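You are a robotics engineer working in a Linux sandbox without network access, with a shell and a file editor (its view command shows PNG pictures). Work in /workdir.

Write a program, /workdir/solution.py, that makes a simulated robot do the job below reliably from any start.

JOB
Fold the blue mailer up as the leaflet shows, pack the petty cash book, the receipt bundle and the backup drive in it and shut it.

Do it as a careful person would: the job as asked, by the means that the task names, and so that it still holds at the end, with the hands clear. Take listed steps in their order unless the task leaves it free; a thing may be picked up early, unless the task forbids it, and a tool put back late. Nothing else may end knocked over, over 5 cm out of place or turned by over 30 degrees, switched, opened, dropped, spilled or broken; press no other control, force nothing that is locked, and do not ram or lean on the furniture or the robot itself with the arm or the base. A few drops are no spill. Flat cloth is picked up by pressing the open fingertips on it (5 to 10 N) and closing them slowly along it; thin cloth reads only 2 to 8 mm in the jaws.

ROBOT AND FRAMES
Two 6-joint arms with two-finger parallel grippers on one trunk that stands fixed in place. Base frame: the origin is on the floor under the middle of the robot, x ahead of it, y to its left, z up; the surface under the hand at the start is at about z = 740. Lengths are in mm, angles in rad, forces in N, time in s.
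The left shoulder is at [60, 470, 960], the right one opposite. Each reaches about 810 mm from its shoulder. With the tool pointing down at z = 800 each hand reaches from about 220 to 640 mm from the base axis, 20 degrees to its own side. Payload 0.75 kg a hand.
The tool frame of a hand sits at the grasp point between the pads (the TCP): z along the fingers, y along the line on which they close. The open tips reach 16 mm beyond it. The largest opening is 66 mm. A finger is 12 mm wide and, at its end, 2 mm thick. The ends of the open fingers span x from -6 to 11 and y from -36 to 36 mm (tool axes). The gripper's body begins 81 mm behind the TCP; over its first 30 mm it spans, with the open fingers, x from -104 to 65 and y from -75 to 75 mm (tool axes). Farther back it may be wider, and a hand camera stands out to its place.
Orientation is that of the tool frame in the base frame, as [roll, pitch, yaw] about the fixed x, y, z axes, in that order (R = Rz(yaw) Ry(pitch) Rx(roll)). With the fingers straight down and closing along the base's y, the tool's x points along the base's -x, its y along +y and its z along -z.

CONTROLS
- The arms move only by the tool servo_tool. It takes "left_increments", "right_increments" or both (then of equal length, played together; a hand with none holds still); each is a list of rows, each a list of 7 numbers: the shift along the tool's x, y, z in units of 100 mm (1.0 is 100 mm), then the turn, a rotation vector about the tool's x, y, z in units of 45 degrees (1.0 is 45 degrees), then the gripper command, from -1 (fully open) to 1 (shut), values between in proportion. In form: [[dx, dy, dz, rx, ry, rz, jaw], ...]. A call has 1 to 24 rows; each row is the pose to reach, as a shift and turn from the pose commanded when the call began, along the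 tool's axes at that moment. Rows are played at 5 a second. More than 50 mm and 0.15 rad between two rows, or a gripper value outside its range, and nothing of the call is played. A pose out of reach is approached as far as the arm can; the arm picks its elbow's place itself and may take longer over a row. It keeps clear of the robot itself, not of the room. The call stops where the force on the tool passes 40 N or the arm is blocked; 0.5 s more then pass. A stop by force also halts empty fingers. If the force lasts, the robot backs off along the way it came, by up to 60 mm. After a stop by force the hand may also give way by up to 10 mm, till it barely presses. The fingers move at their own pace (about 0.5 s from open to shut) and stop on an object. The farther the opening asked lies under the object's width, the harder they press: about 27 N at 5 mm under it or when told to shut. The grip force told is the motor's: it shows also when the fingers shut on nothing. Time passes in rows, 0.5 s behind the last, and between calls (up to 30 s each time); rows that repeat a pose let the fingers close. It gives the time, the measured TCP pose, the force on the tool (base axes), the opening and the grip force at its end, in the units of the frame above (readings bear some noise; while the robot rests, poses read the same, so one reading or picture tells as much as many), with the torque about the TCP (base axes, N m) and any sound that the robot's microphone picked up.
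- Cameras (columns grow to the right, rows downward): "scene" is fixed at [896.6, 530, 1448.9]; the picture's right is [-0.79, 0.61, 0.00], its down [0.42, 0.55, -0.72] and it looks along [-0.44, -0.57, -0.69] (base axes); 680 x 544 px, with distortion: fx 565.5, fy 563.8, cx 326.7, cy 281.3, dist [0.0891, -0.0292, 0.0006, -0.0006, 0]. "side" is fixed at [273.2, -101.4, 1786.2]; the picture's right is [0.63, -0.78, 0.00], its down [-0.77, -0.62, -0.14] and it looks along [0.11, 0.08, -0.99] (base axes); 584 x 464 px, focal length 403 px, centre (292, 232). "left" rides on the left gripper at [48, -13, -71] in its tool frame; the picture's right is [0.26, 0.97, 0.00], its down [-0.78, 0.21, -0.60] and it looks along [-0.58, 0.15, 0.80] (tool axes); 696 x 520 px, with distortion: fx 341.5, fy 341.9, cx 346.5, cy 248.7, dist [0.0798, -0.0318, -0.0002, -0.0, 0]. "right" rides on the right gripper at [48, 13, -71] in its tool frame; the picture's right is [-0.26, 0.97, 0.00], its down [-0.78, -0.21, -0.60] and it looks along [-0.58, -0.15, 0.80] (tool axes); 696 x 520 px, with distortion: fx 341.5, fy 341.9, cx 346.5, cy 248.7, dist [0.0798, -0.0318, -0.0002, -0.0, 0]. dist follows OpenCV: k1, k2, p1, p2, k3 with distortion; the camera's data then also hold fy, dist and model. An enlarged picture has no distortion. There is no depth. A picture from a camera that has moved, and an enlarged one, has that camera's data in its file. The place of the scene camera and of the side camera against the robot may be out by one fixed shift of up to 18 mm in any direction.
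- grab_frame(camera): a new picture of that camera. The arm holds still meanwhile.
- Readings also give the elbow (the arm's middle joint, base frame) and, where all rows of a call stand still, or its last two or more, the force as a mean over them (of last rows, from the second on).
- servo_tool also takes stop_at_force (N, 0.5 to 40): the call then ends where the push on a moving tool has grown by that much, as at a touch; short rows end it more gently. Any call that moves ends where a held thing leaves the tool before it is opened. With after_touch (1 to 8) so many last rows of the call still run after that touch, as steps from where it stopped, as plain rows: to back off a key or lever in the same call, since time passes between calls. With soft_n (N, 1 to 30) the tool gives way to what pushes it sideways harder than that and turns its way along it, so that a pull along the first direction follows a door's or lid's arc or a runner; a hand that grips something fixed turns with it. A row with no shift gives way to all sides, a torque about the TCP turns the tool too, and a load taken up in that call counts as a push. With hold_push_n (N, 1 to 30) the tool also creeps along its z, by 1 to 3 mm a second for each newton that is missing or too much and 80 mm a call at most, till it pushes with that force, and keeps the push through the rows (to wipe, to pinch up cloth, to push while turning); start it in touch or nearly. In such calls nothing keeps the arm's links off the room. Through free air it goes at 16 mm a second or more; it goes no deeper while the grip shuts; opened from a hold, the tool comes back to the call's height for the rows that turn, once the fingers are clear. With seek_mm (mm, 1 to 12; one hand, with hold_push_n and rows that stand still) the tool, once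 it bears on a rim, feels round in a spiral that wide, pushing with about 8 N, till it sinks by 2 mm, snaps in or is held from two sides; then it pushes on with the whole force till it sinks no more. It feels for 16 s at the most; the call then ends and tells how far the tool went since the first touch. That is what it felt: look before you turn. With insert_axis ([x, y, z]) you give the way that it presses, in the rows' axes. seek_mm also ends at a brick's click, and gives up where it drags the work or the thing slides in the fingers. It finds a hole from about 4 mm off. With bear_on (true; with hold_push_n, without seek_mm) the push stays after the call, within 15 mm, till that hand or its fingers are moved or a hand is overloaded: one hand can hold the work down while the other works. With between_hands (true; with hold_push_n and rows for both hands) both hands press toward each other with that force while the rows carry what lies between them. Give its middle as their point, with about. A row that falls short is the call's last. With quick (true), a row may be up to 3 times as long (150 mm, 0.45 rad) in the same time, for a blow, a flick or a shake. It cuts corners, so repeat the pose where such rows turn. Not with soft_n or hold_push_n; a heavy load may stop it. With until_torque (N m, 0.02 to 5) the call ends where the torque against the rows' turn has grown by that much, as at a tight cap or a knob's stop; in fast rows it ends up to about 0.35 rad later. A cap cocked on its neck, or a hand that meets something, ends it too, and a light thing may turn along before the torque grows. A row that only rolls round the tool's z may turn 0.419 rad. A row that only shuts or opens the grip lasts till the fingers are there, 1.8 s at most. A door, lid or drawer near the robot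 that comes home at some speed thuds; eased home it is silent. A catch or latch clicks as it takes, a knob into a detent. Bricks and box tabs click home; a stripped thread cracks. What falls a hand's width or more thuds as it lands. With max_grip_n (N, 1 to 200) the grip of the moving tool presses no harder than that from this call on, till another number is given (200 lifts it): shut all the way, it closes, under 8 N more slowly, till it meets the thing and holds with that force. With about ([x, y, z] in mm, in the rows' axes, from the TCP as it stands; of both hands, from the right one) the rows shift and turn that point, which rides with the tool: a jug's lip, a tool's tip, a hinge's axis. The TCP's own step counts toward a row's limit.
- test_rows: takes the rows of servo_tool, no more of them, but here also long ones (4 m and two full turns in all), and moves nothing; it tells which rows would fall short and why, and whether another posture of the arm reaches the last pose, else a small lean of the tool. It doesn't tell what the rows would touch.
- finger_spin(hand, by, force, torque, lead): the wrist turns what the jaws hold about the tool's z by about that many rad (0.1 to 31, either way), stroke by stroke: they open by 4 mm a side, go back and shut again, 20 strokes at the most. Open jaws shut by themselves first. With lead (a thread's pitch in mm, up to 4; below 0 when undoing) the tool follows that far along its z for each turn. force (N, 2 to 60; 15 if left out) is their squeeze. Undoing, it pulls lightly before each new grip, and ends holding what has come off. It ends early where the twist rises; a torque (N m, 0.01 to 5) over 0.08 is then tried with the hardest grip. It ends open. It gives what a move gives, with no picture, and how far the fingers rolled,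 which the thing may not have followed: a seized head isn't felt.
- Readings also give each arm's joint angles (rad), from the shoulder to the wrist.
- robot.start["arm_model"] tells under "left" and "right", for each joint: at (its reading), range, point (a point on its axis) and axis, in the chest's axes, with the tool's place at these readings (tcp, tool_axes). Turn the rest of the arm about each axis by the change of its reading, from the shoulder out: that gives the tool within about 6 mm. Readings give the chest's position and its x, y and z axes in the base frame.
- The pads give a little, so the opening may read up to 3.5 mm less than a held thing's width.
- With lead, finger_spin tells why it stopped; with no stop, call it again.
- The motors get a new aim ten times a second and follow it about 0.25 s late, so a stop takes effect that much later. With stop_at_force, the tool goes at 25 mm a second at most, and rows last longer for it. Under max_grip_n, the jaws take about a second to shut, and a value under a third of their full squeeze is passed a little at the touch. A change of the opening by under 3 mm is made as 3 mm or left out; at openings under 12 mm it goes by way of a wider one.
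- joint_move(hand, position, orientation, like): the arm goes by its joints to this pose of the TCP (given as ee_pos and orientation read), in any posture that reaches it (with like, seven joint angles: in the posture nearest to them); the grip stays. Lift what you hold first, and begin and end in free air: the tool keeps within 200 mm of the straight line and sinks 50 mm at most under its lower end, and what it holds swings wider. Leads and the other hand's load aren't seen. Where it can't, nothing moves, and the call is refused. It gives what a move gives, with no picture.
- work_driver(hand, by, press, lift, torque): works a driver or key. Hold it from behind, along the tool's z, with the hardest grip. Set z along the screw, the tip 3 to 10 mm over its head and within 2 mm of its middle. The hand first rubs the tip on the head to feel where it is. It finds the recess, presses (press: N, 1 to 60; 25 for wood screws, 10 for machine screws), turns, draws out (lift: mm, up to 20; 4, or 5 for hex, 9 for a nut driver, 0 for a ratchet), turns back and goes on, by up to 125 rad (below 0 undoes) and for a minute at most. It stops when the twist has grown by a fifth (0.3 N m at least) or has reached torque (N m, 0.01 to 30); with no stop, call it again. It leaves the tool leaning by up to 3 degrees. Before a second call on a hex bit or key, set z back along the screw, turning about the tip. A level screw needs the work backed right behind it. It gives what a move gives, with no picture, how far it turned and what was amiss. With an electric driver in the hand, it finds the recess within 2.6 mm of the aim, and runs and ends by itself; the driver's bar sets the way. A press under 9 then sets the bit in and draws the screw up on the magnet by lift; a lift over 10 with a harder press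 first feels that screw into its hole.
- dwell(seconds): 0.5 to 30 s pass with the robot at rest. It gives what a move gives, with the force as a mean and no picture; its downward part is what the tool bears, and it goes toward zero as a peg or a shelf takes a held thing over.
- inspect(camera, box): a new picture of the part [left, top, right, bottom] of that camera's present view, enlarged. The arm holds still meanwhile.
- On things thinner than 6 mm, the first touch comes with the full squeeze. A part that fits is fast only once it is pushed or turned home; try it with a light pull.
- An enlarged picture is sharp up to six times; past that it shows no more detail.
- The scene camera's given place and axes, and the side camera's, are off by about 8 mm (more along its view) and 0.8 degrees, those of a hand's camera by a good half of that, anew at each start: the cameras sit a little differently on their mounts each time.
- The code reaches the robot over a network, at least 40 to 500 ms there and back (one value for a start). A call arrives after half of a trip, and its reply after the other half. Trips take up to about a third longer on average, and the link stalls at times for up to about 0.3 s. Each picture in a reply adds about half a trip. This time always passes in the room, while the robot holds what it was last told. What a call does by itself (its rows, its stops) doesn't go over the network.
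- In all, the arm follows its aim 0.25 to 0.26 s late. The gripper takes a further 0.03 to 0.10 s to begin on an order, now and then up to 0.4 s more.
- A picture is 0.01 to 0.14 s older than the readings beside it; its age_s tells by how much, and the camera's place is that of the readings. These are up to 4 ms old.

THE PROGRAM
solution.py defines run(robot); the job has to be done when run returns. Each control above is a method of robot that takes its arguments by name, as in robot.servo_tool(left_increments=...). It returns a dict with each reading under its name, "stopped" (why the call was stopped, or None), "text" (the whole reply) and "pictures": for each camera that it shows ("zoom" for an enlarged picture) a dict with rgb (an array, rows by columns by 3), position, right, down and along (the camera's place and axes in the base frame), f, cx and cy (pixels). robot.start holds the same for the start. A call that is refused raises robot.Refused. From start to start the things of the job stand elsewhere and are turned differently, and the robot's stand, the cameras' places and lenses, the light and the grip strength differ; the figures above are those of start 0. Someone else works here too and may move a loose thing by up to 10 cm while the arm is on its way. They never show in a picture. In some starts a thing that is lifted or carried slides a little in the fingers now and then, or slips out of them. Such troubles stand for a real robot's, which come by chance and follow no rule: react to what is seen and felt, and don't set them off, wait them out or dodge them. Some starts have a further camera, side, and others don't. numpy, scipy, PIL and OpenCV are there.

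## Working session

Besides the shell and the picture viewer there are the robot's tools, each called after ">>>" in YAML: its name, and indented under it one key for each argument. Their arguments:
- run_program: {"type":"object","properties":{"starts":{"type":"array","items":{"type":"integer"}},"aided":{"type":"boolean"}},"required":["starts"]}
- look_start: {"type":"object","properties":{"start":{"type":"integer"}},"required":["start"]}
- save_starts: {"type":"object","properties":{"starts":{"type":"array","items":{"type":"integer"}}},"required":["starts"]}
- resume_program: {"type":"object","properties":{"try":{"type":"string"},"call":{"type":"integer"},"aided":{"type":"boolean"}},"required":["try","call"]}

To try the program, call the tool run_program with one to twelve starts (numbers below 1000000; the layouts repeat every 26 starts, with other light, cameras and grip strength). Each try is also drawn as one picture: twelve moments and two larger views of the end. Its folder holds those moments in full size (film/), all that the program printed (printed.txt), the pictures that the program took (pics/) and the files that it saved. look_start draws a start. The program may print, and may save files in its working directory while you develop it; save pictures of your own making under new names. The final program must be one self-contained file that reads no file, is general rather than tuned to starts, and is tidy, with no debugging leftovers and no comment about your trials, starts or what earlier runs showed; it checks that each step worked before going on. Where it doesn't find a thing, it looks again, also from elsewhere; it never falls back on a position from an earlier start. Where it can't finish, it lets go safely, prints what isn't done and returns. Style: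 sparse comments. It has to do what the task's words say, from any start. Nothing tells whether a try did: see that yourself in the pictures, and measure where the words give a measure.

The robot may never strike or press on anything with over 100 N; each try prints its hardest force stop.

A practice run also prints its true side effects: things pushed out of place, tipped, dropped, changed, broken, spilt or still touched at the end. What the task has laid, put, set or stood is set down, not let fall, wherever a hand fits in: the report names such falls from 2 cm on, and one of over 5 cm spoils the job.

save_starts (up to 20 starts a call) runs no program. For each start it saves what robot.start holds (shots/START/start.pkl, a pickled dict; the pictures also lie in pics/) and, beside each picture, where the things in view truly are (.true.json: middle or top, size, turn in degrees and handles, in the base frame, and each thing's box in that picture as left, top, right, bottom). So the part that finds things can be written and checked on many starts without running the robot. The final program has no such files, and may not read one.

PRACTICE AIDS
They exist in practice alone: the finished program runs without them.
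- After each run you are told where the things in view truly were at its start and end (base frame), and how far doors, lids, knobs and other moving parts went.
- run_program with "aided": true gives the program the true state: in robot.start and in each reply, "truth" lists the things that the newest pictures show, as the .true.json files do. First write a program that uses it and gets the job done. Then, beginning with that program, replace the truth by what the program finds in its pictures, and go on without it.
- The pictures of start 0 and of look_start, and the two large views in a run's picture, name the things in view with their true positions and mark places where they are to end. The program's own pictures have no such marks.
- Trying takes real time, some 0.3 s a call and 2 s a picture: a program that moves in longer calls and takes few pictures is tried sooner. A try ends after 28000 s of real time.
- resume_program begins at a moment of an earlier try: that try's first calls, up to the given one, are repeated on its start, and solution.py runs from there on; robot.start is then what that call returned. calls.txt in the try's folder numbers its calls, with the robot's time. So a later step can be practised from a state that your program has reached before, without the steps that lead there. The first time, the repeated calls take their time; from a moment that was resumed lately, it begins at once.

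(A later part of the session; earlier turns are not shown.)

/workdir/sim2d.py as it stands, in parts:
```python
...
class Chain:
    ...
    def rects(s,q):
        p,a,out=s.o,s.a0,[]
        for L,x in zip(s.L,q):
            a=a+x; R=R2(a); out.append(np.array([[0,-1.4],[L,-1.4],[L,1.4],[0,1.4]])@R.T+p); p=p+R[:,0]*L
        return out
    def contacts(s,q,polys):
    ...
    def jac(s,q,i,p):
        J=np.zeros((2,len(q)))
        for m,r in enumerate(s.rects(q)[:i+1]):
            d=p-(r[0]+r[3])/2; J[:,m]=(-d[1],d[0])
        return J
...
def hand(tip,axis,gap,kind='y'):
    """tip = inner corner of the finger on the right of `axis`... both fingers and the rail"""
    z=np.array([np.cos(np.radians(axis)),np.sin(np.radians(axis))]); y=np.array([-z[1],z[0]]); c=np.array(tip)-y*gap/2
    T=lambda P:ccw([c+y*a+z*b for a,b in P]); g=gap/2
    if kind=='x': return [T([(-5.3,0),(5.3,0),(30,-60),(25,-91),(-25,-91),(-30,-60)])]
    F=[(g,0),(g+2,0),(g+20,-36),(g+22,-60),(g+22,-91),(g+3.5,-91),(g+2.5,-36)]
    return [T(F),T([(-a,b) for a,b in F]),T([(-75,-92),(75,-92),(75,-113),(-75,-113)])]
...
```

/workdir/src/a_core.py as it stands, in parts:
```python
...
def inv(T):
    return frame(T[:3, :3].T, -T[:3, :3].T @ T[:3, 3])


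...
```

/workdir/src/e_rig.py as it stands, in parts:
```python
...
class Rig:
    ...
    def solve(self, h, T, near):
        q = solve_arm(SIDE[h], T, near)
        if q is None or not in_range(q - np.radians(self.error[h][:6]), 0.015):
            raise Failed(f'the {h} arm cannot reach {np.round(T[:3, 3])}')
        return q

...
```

```bash
cd /workdir; cat > sim3.py <<'E'
import os; os.environ['OPENBLAS_NUM_THREADS']='1'
from sim2d import *
CARM=np.array([[1.2,-0.57],[-0.57,1.15]]); KARM=np.linalg.inv(CARM); TY=np.radians(15); HARD=0.04
class Soft(Chain):
    h=np.zeros(2); fmax=0
    def step(s,old,new,dt):
        nf=len(old); old,new=[p+s.h for p in old]+s.static,[p+s.h for p in new]+s.static; C=s.contacts(s.q,old); rows=[]; n_=len(s.q); SC=30.
        for i,j,p,n,d in C:
            A=np.linalg.lstsq(np.c_[old[j],np.ones(len(old[j]))],new[j],rcond=None)[0]; v=np.r_[p,1]@A-p
            J=np.c_[s.jac(s.q,i,p),-np.eye(2)*SC*(j<nf)]; t=np.array([-n[1],n[0]]); rows.append((d+n@v,-n@J,-t@v,t@J,s.mu if j<nf else 0.45))
        x=np.zeros(n_+2); K=30.
        if rows: d0,Jn,t0,Jt,mu=[np.array([r[k] for r in rows]) for k in range(5)]
        else: d0=t0=mu=np.zeros(0); Jn=Jt=np.zeros((0,len(x)))
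        N=K*np.maximum(np.array([c[4] for c in C]),0) if C else d0; damp=s.k*0.02/dt; hd=0.08/dt
        for it in range(5):
            for nt in range(12):
                e=s.q+x[:n_]-s.rest; d=np.maximum(d0+Jn@x,0); t=t0+Jt@x; r=np.sqrt(t*t+4e-4); hh=np.maximum(s.q+x[:n_]-s.hi,0); w=s.h+x[n_:]*SC
                g=np.r_[s.k*((1-HARD)*np.clip(e,-TY,TY)+HARD*e)+damp*x[:n_]+1e5*hh,SC*(KARM@w+hd*SC*x[n_:])]+K*d@Jn+(mu*N*t/r)@Jt
                H=np.zeros((n_+2,n_+2)); H[:n_,:n_]=np.diag(s.k*(HARD+(1-HARD)*(np.abs(e)<TY))+damp+1e5*(s.q+x[:n_]>s.hi-0.003)); H[n_:,n_:]=SC*SC*(KARM+hd*np.eye(2))
                H+=K*(Jn.T*(d0+Jn@x>-0.03))@Jn+(Jt.T*(mu*N/r))@Jt
                dx=-np.linalg.solve(H,g); x=x+dx*min(1,0.02/(np.abs(dx).max()+1e-12))
                if np.abs(dx).max()<2e-5: break
            N=0.5*N+0.5*K*np.maximum(d0+Jn@x,0)
        x=x*min(1,0.04/(np.abs(x).max()+1e-9)); s.q=s.q+x[:n_]; s.h=s.h+x[n_:]*SC; s.N=np.linalg.norm(KARM@s.h); s.fmax=max(s.fmax,s.N)
        up=np.minimum(0.58*s.q,s.q-TY)
        s.rest+=dt/2.5*np.maximum(up-s.rest,0)
def make0(e):
    def make(p):
        t=np.radians(p[2]); return hand(p[:2]+e+p[3]*np.array([np.cos(t),-np.sin(t)]),-90-p[2],p[3])
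    return make
def draw(ch,polys,x0=30):
    im=np.full((300,400,3),255,np.uint8); D=lambda P:(np.c_[P[:,0]-x0,145-P[:,1]]*2*8).round().astype(np.int32)
    for P in [p+ch.h for p in polys]+ch.static: cv2.fillPoly(im,[D(P)],(90,90,90),cv2.LINE_AA,3)
    for P in ch.rects(ch.q): cv2.fillPoly(im,[D(P)],(200,80,0),cv2.LINE_AA,3)
    return im
def trial(way,ratio,q0,mu=1.0,e=(0,0),M=0.2,name=None,lead=True):
    k=M/TY
    ch=Soft((108.3,1.4),0,[69,6.9,67.3],[k,k*ratio**.5,k/ratio**.5],q0,mu,hi=[90.5,99,175],static=[[(0,0),(400,0),(400,-30),(0,-30)],[(103.3,5),(106.1,5),(106.1,68.5),(103.3,68.5)]])
    if not lead: ch.rest=np.radians([q0[0],q0[1],q0[2]])
    r=ch.rects(ch.q)[2]; ev,ez=(r[1]+r[2])/2
    W=np.array(([(ev+16,max(ez-18,5),48,0),(ev,max(ez-18,5),48,0)] if lead and ev>225 else [])+list(way),float); make=make0(np.array(e,float)); ims=[]
    for a,b in zip(W,W[1:]):
        n=int(max(np.abs(b-a).max()*1.3/0.6,8)); dt=0.6/32
        for i in range(n): ch.step(make(a+(b-a)*i/n),make(a+(b-a)*(i+1)/n),dt)
        if name: print(b,np.degrees(ch.q).round(),'lag',ch.h.round(),'F',round(ch.N,1)); ims.append(draw(ch,make(b)))
    if name:
        while len(ims)%5: ims.append(ims[0]*0)
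        cv2.imwrite(name,np.vstack([np.hstack(ims[i:i+5]) for i in range(0,len(ims),5)]))
    return np.degrees(ch.q).round().astype(int),round(ch.fmax)
OLD=[(222,37,48,0),(197,63,48,0),(169,86,48,0),(140,100,44,20),(112,103,38,52),(88,99,34,64),(68,86,24,64),(58,68,12,64),(60,52,4,62)]
if __name__=='__main__':
    import time; t=time.time()
    trial(OLD,1.2,(0,5,24),name='tmp/m.png'); print(time.time()-t)
    for r in (1.0,1.1,1.2,1.3,1.4): print(r,trial(OLD,r,(0,5,24)))
E
python3 sim3.py
```

```text
[243.03564971  16.62906207  48.           0.        ] [ 0.  5. 24.] lag [0. 0.] F 0.0
[222.  37.  48.   0.] [ 0. 13. 34.] lag [ 4. -0.] F 4.4
[197.  63.  48.   0.] [12. 18. 39.] lag [ 4. -1.] F 4.3
[169.  86.  48.   0.] [29. 18. 46.] lag [ 4. -0.] F 4.3
[140. 100.  44.  20.] [48. 18. 46.] lag [2. 1.] F 4.3
[112. 103.  38.  52.] [64. 18. 46.] lag [1. 3.] F 4.3
[88. 99. 34. 64.] [78. 18. 47.] lag [-1.  4.] F 4.3
[68. 86. 24. 64.] [89. 19. 55.] lag [-2.  5.] F 4.4
[58. 68. 12. 64.] [91. 29. 68.] lag [1. 4.] F 6.0
[60. 52.  4. 62.] [91. 40. 74.] lag [-0.  5.] F 5.7
0.9921765327453613
1.0 (array([91, 73, 38]), 6)
1.1 (array([91, 61, 52]), 6)
1.2 (array([91, 40, 74]), 6)
1.3 (array([91, 21, 93]), 6)
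1.4 (array([91, 19, 96]), 6)
```

View /workdir/tmp/m.png

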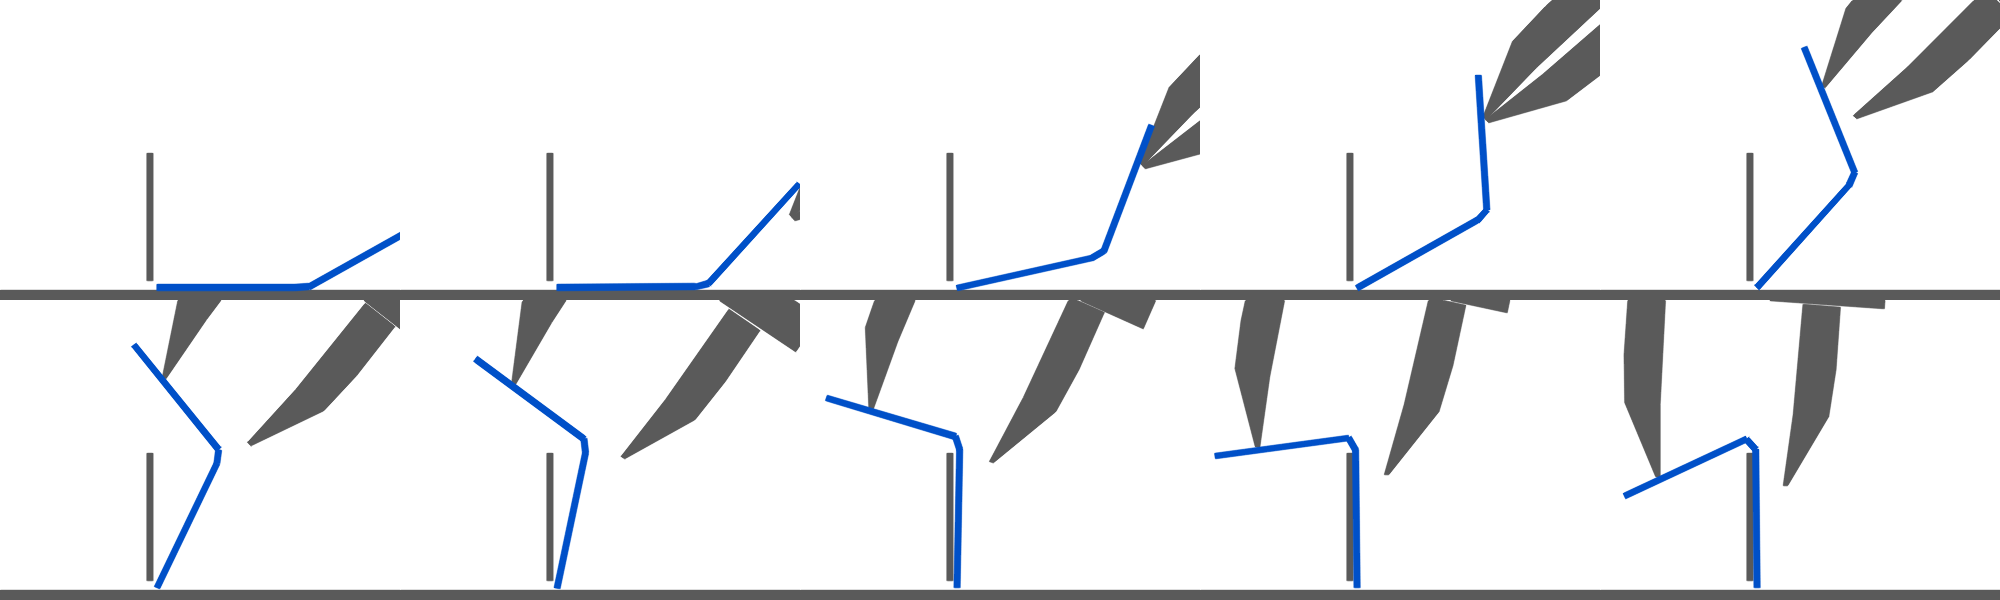

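```bash
cd /workdir; cat > s3.py <<'E'
from sim3 import *
import sys
def run(way,ratio,q0,mu=1.0,e=(0,0),M=0.2,name=None,outer=1.0,lead=True):
    k=M/TY
    ch=Soft((108.3,1.4),0,[69,6.9,67.3],[k*outer,k*ratio**.5,k/ratio**.5],q0,mu,hi=[90.5,99,175],static=[[(0,0),(400,0),(400,-30),(0,-30)],[(103.3,5),(106.1,5),(106.1,68.5),(103.3,68.5)]])
    r=ch.rects(ch.q)[2]; ev,ez=(r[1]+r[2])/2
    W=([(ev+16,max(ez-18,5),48,0),(ev,max(ez-18,5),48,0)] if lead and ev>225 else [])+list(way); make=make0(np.array(e,float)); ims=[]; a=np.array(W[0],float); held=None
    for b in W[1:]:
        if np.isscalar(b):
            for i in range(20): ch.step(make(a),make(a),b/20)
            held=np.degrees(ch.q).round().astype(int); b=a
        else:
            b=np.array(b,float); n=int(max(np.abs(b-a).max()*1.3/0.6,8)); dt=0.6/32
            for i in range(n): ch.step(make(a+(b-a)*i/n),make(a+(b-a)*(i+1)/n),dt)
        a=b
        if name: print(b,np.degrees(ch.q).round(),'lag',ch.h.round(),'F',round(ch.N,1)); ims.append(draw(ch,make(b)))
    if name:
        while len(ims)%5: ims.append(ims[0]*0)
        cv2.imwrite(name,np.vstack([np.hstack(ims[i:i+5]) for i in range(0,len(ims),5)]))
    return held,np.degrees(ch.q).round().astype(int),round(ch.fmax)
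END=[(60,52,4,62),(68,36,0,55),(77,22,-2,47),(80,7,-2,44)]
if __name__=='__main__':
    W=[(222,37,48,0),(197,52,48,0),(172,60,48,0),(148,70,46,0),(124,80,44,0),(104,84,40,14),(93,78,34,26),(92,64,26,30),(96,52,22,26),4,(80,62,16,44),(62,58,10,60)]+END
    print(run(W,1.3,(0,5,24),name='tmp/m.png'))
E
python3 s3.py
```

```text
[243.03564971  16.62906207  48.           0.        ] [ 0.  5. 24.] lag [0. 0.] F 0.0
[222.  37.  48.   0.] [ 0. 13. 35.] lag [ 4. -0.] F 4.4
[197.  52.  48.   0.] [ 9. 17. 43.] lag [ 4. -0.] F 4.1
[172.  60.  48.   0.] [12. 18. 70.] lag [ 5. -1.] F 4.8
[148.  70.  46.   0.] [27. 18. 82.] lag [ 4. -0.] F 4.8
[124.  80.  44.   0.] [47. 18. 81.] lag [3. 2.] F 5.1
[104.  84.  40.  14.] [52. 19. 90.] lag [2. 3.] F 5.3
[93. 78. 34. 26.] [ 50.  19. 101.] lag [2. 6.] F 9.6
[92. 64. 26. 30.] [ 50.  19. 101.] lag [-3. 18.] F 20.3
[96. 52. 22. 26.] [ 49.  19. 101.] lag [-4. 26.] F 29.5
[96. 52. 22. 26.] [ 49.  19. 101.] lag [-4. 26.] F 29.6
[80. 62. 16. 44.] [ 49.  19. 101.] lag [-6. 19.] F 18.8
[62. 58. 10. 60.] [ 49.  19. 101.] lag [-4. 21.] F 22.4
[60. 52.  4. 62.] [ 48.  19. 101.] lag [-5. 21.] F 21.6
[68. 36.  0. 55.] [ 48.  19. 101.] lag [-6. 32.] F 34.6
[77. 22. -2. 47.] [ 48.  20. 101.] lag [-7. 44.] F 48.7
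[80.  7. -2. 44.] [47. 31. 91.] lag [-7. 58.] F 66.7
(array([ 49,  19, 101]), array([47, 31, 91]), 67)
```

View /workdir/tmp/m.png

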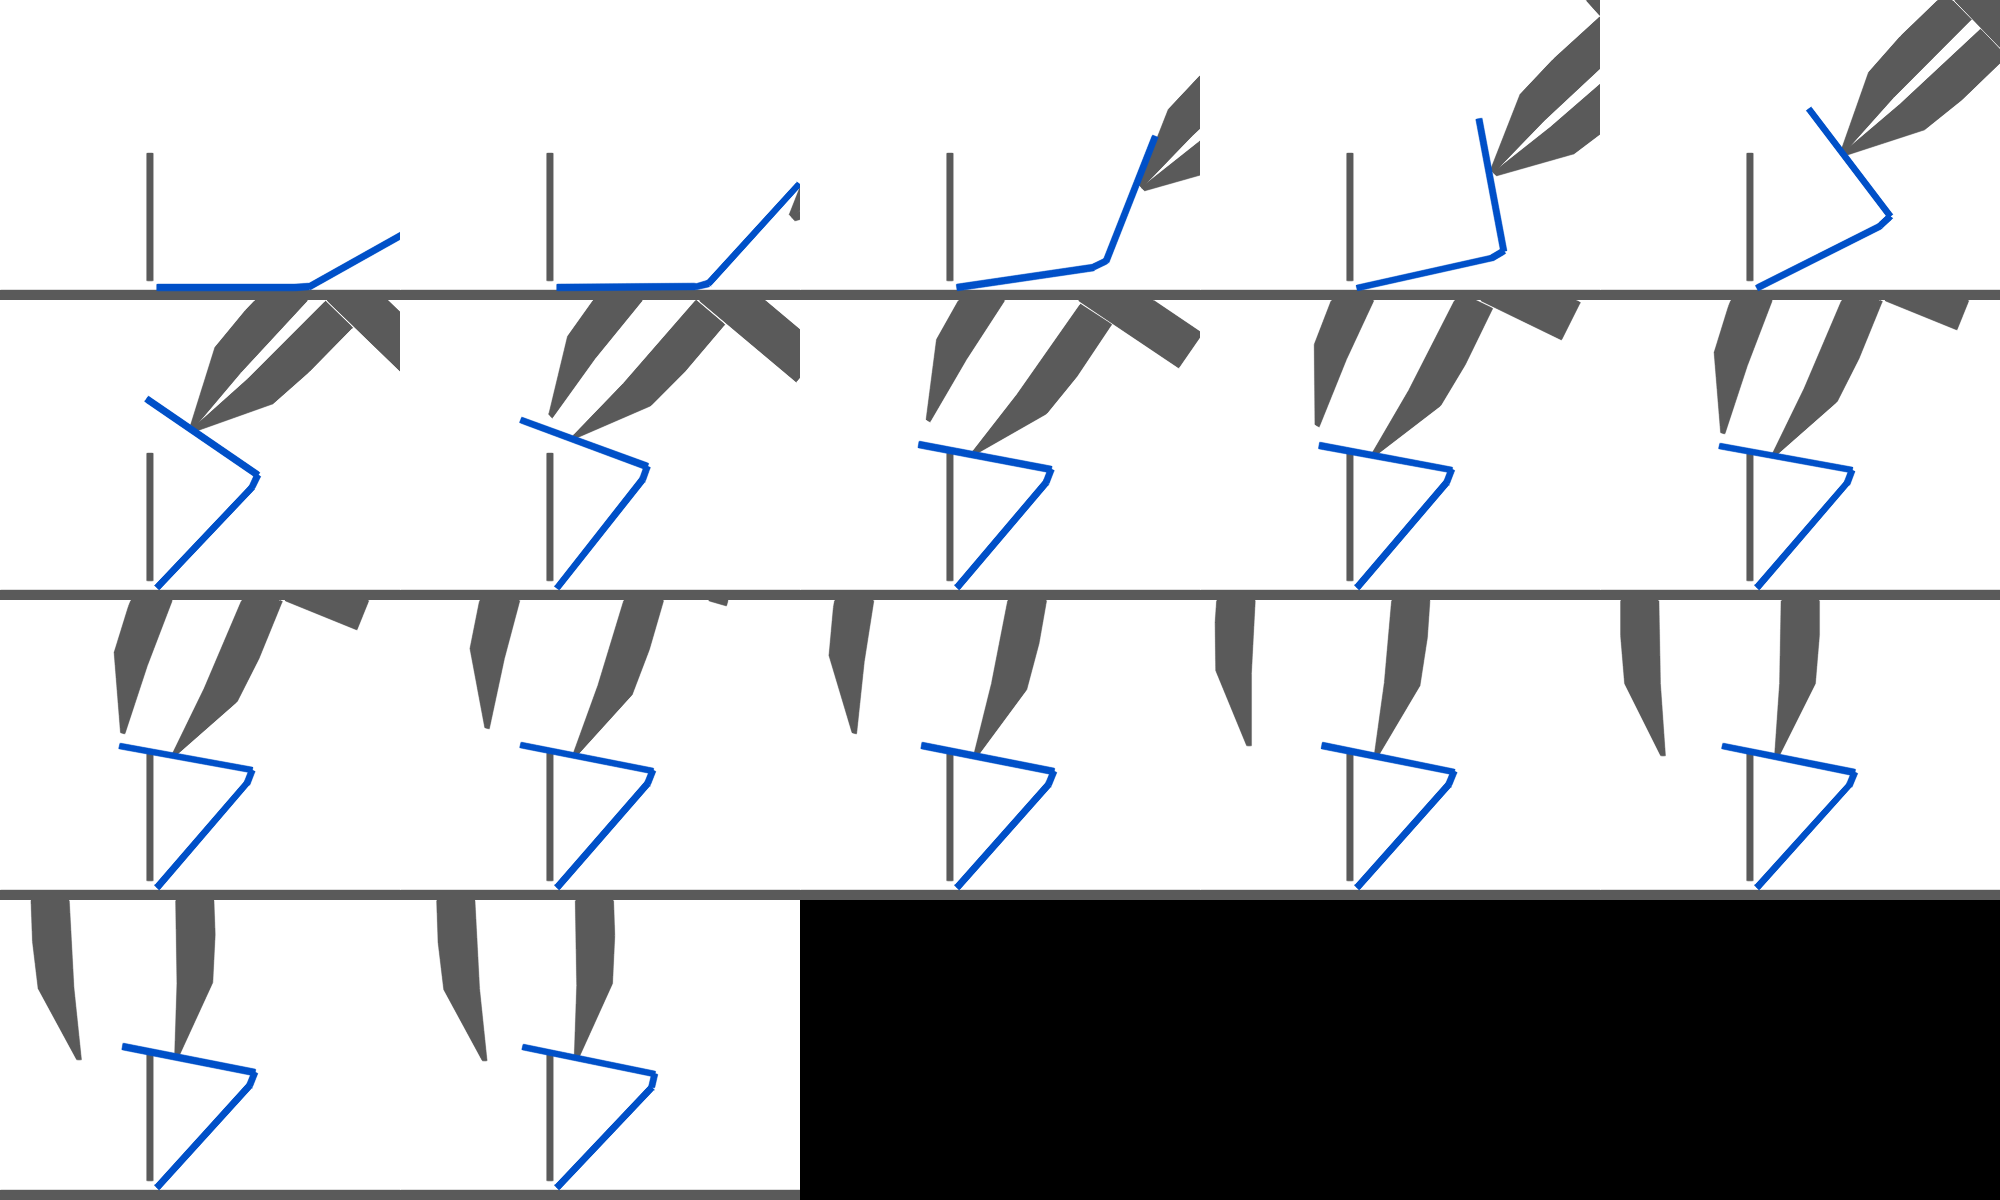

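```bash
cd /workdir; cat > s4.py <<'E'
from s3 import *
P1=[(222,37,48,0),(197,63,48,0),(169,88,48,0),(135,106,48,0),(100,110,48,0),(76,102,48,0),3,(110,114,48,0),(150,106,48,0),(190,80,48,0)]
P2=[(178,40,50,0),(150,42,50,0),(128,54,50,0),(110,62,50,0),(108,78,50,18),(98,84,48,28),(88,81,42,34),(88,68,32,32),(92,56,26,28),4,(80,62,16,44),(62,58,10,60)]
if __name__=='__main__':
    print(run(P1+P2+END,1.3,(0,5,24),name='tmp/m.png'))
E
python3 s4.py; python3 -c "
import cv2; im=cv2.imread('/workdir/tmp/m.png'); cv2.imwrite('/workdir/tmp/m.png',cv2.resize(im,None,fx=0.6,fy=0.6,interpolation=cv2.INTER_AREA))"
```

```text
[243.03564971  16.62906207  48.           0.        ] [ 0.  5. 24.] lag [0. 0.] F 0.0
[222.  37.  48.   0.] [ 0. 13. 35.] lag [ 4. -0.] F 4.4
[197.  63.  48.   0.] [12. 17. 40.] lag [ 4. -1.] F 4.2
[169.  88.  48.   0.] [31. 17. 44.] lag [ 4. -0.] F 4.1
[135. 106.  48.   0.] [55. 16. 38.] lag [2. 1.] F 3.8
[100. 110.  48.   0.] [76. 14. 36.] lag [1. 2.] F 3.0
[ 76. 102.  48.   0.] [89. 15. 37.] lag [-1.  3.] F 3.8
[ 76. 102.  48.   0.] [89. 15. 37.] lag [-1.  4.] F 3.7
[110. 114.  48.   0.] [73. 11. 32.] lag [ 2. -0.] F 1.7
[150. 106.  48.   0.] [54. 10. 30.] lag [1. 0.] F 1.8
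[190.  80.  48.   0.] [46.  5. 25.] lag [ 0. -0.] F 0.0
[178.  40.  50.   0.] [46.  5. 25.] lag [ 0. -0.] F 0.0
[150.  42.  50.   0.] [51.  5. 25.] lag [1. 0.] F 1.4
[128.  54.  50.   0.] [68.  5. 25.] lag [ 4. -2.] F 3.6
[110.  62.  50.   0.] [85.  5. 25.] lag [ 5. -5.] F 4.3
[108.  78.  50.  18.] [88.  6. 25.] lag [ 5. -5.] F 4.3
[98. 84. 48. 28.] [91.  9. 26.] lag [10. -8.] F 7.5
[88. 81. 42. 34.] [91. 13. 25.] lag [19. -5.] F 18.4
[88. 68. 32. 32.] [91. 15. 25.] lag [18.  8.] F 30.3
[92. 56. 26. 28.] [91. 16. 25.] lag [14. 19.] F 38.9
[92. 56. 26. 28.] [91. 15. 25.] lag [14. 19.] F 38.7
[80. 62. 16. 44.] [91. 18. 25.] lag [25. 13.] F 44.6
[62. 58. 10. 60.] [91. 19. 51.] lag [ 5. -1.] F 5.2
[60. 52.  4. 62.] [91. 20. 59.] lag [4. 0.] F 4.6
[68. 36.  0. 55.] [90. 19. 74.] lag [-2.  5.] F 4.2
[77. 22. -2. 47.] [86. 19. 95.] lag [-3.  6.] F 5.0
[80.  7. -2. 44.] [ 89.  20. 112.] lag [-3.  7.] F 5.8
(array([91, 15, 25]), array([ 89,  20, 112]), 50)
```

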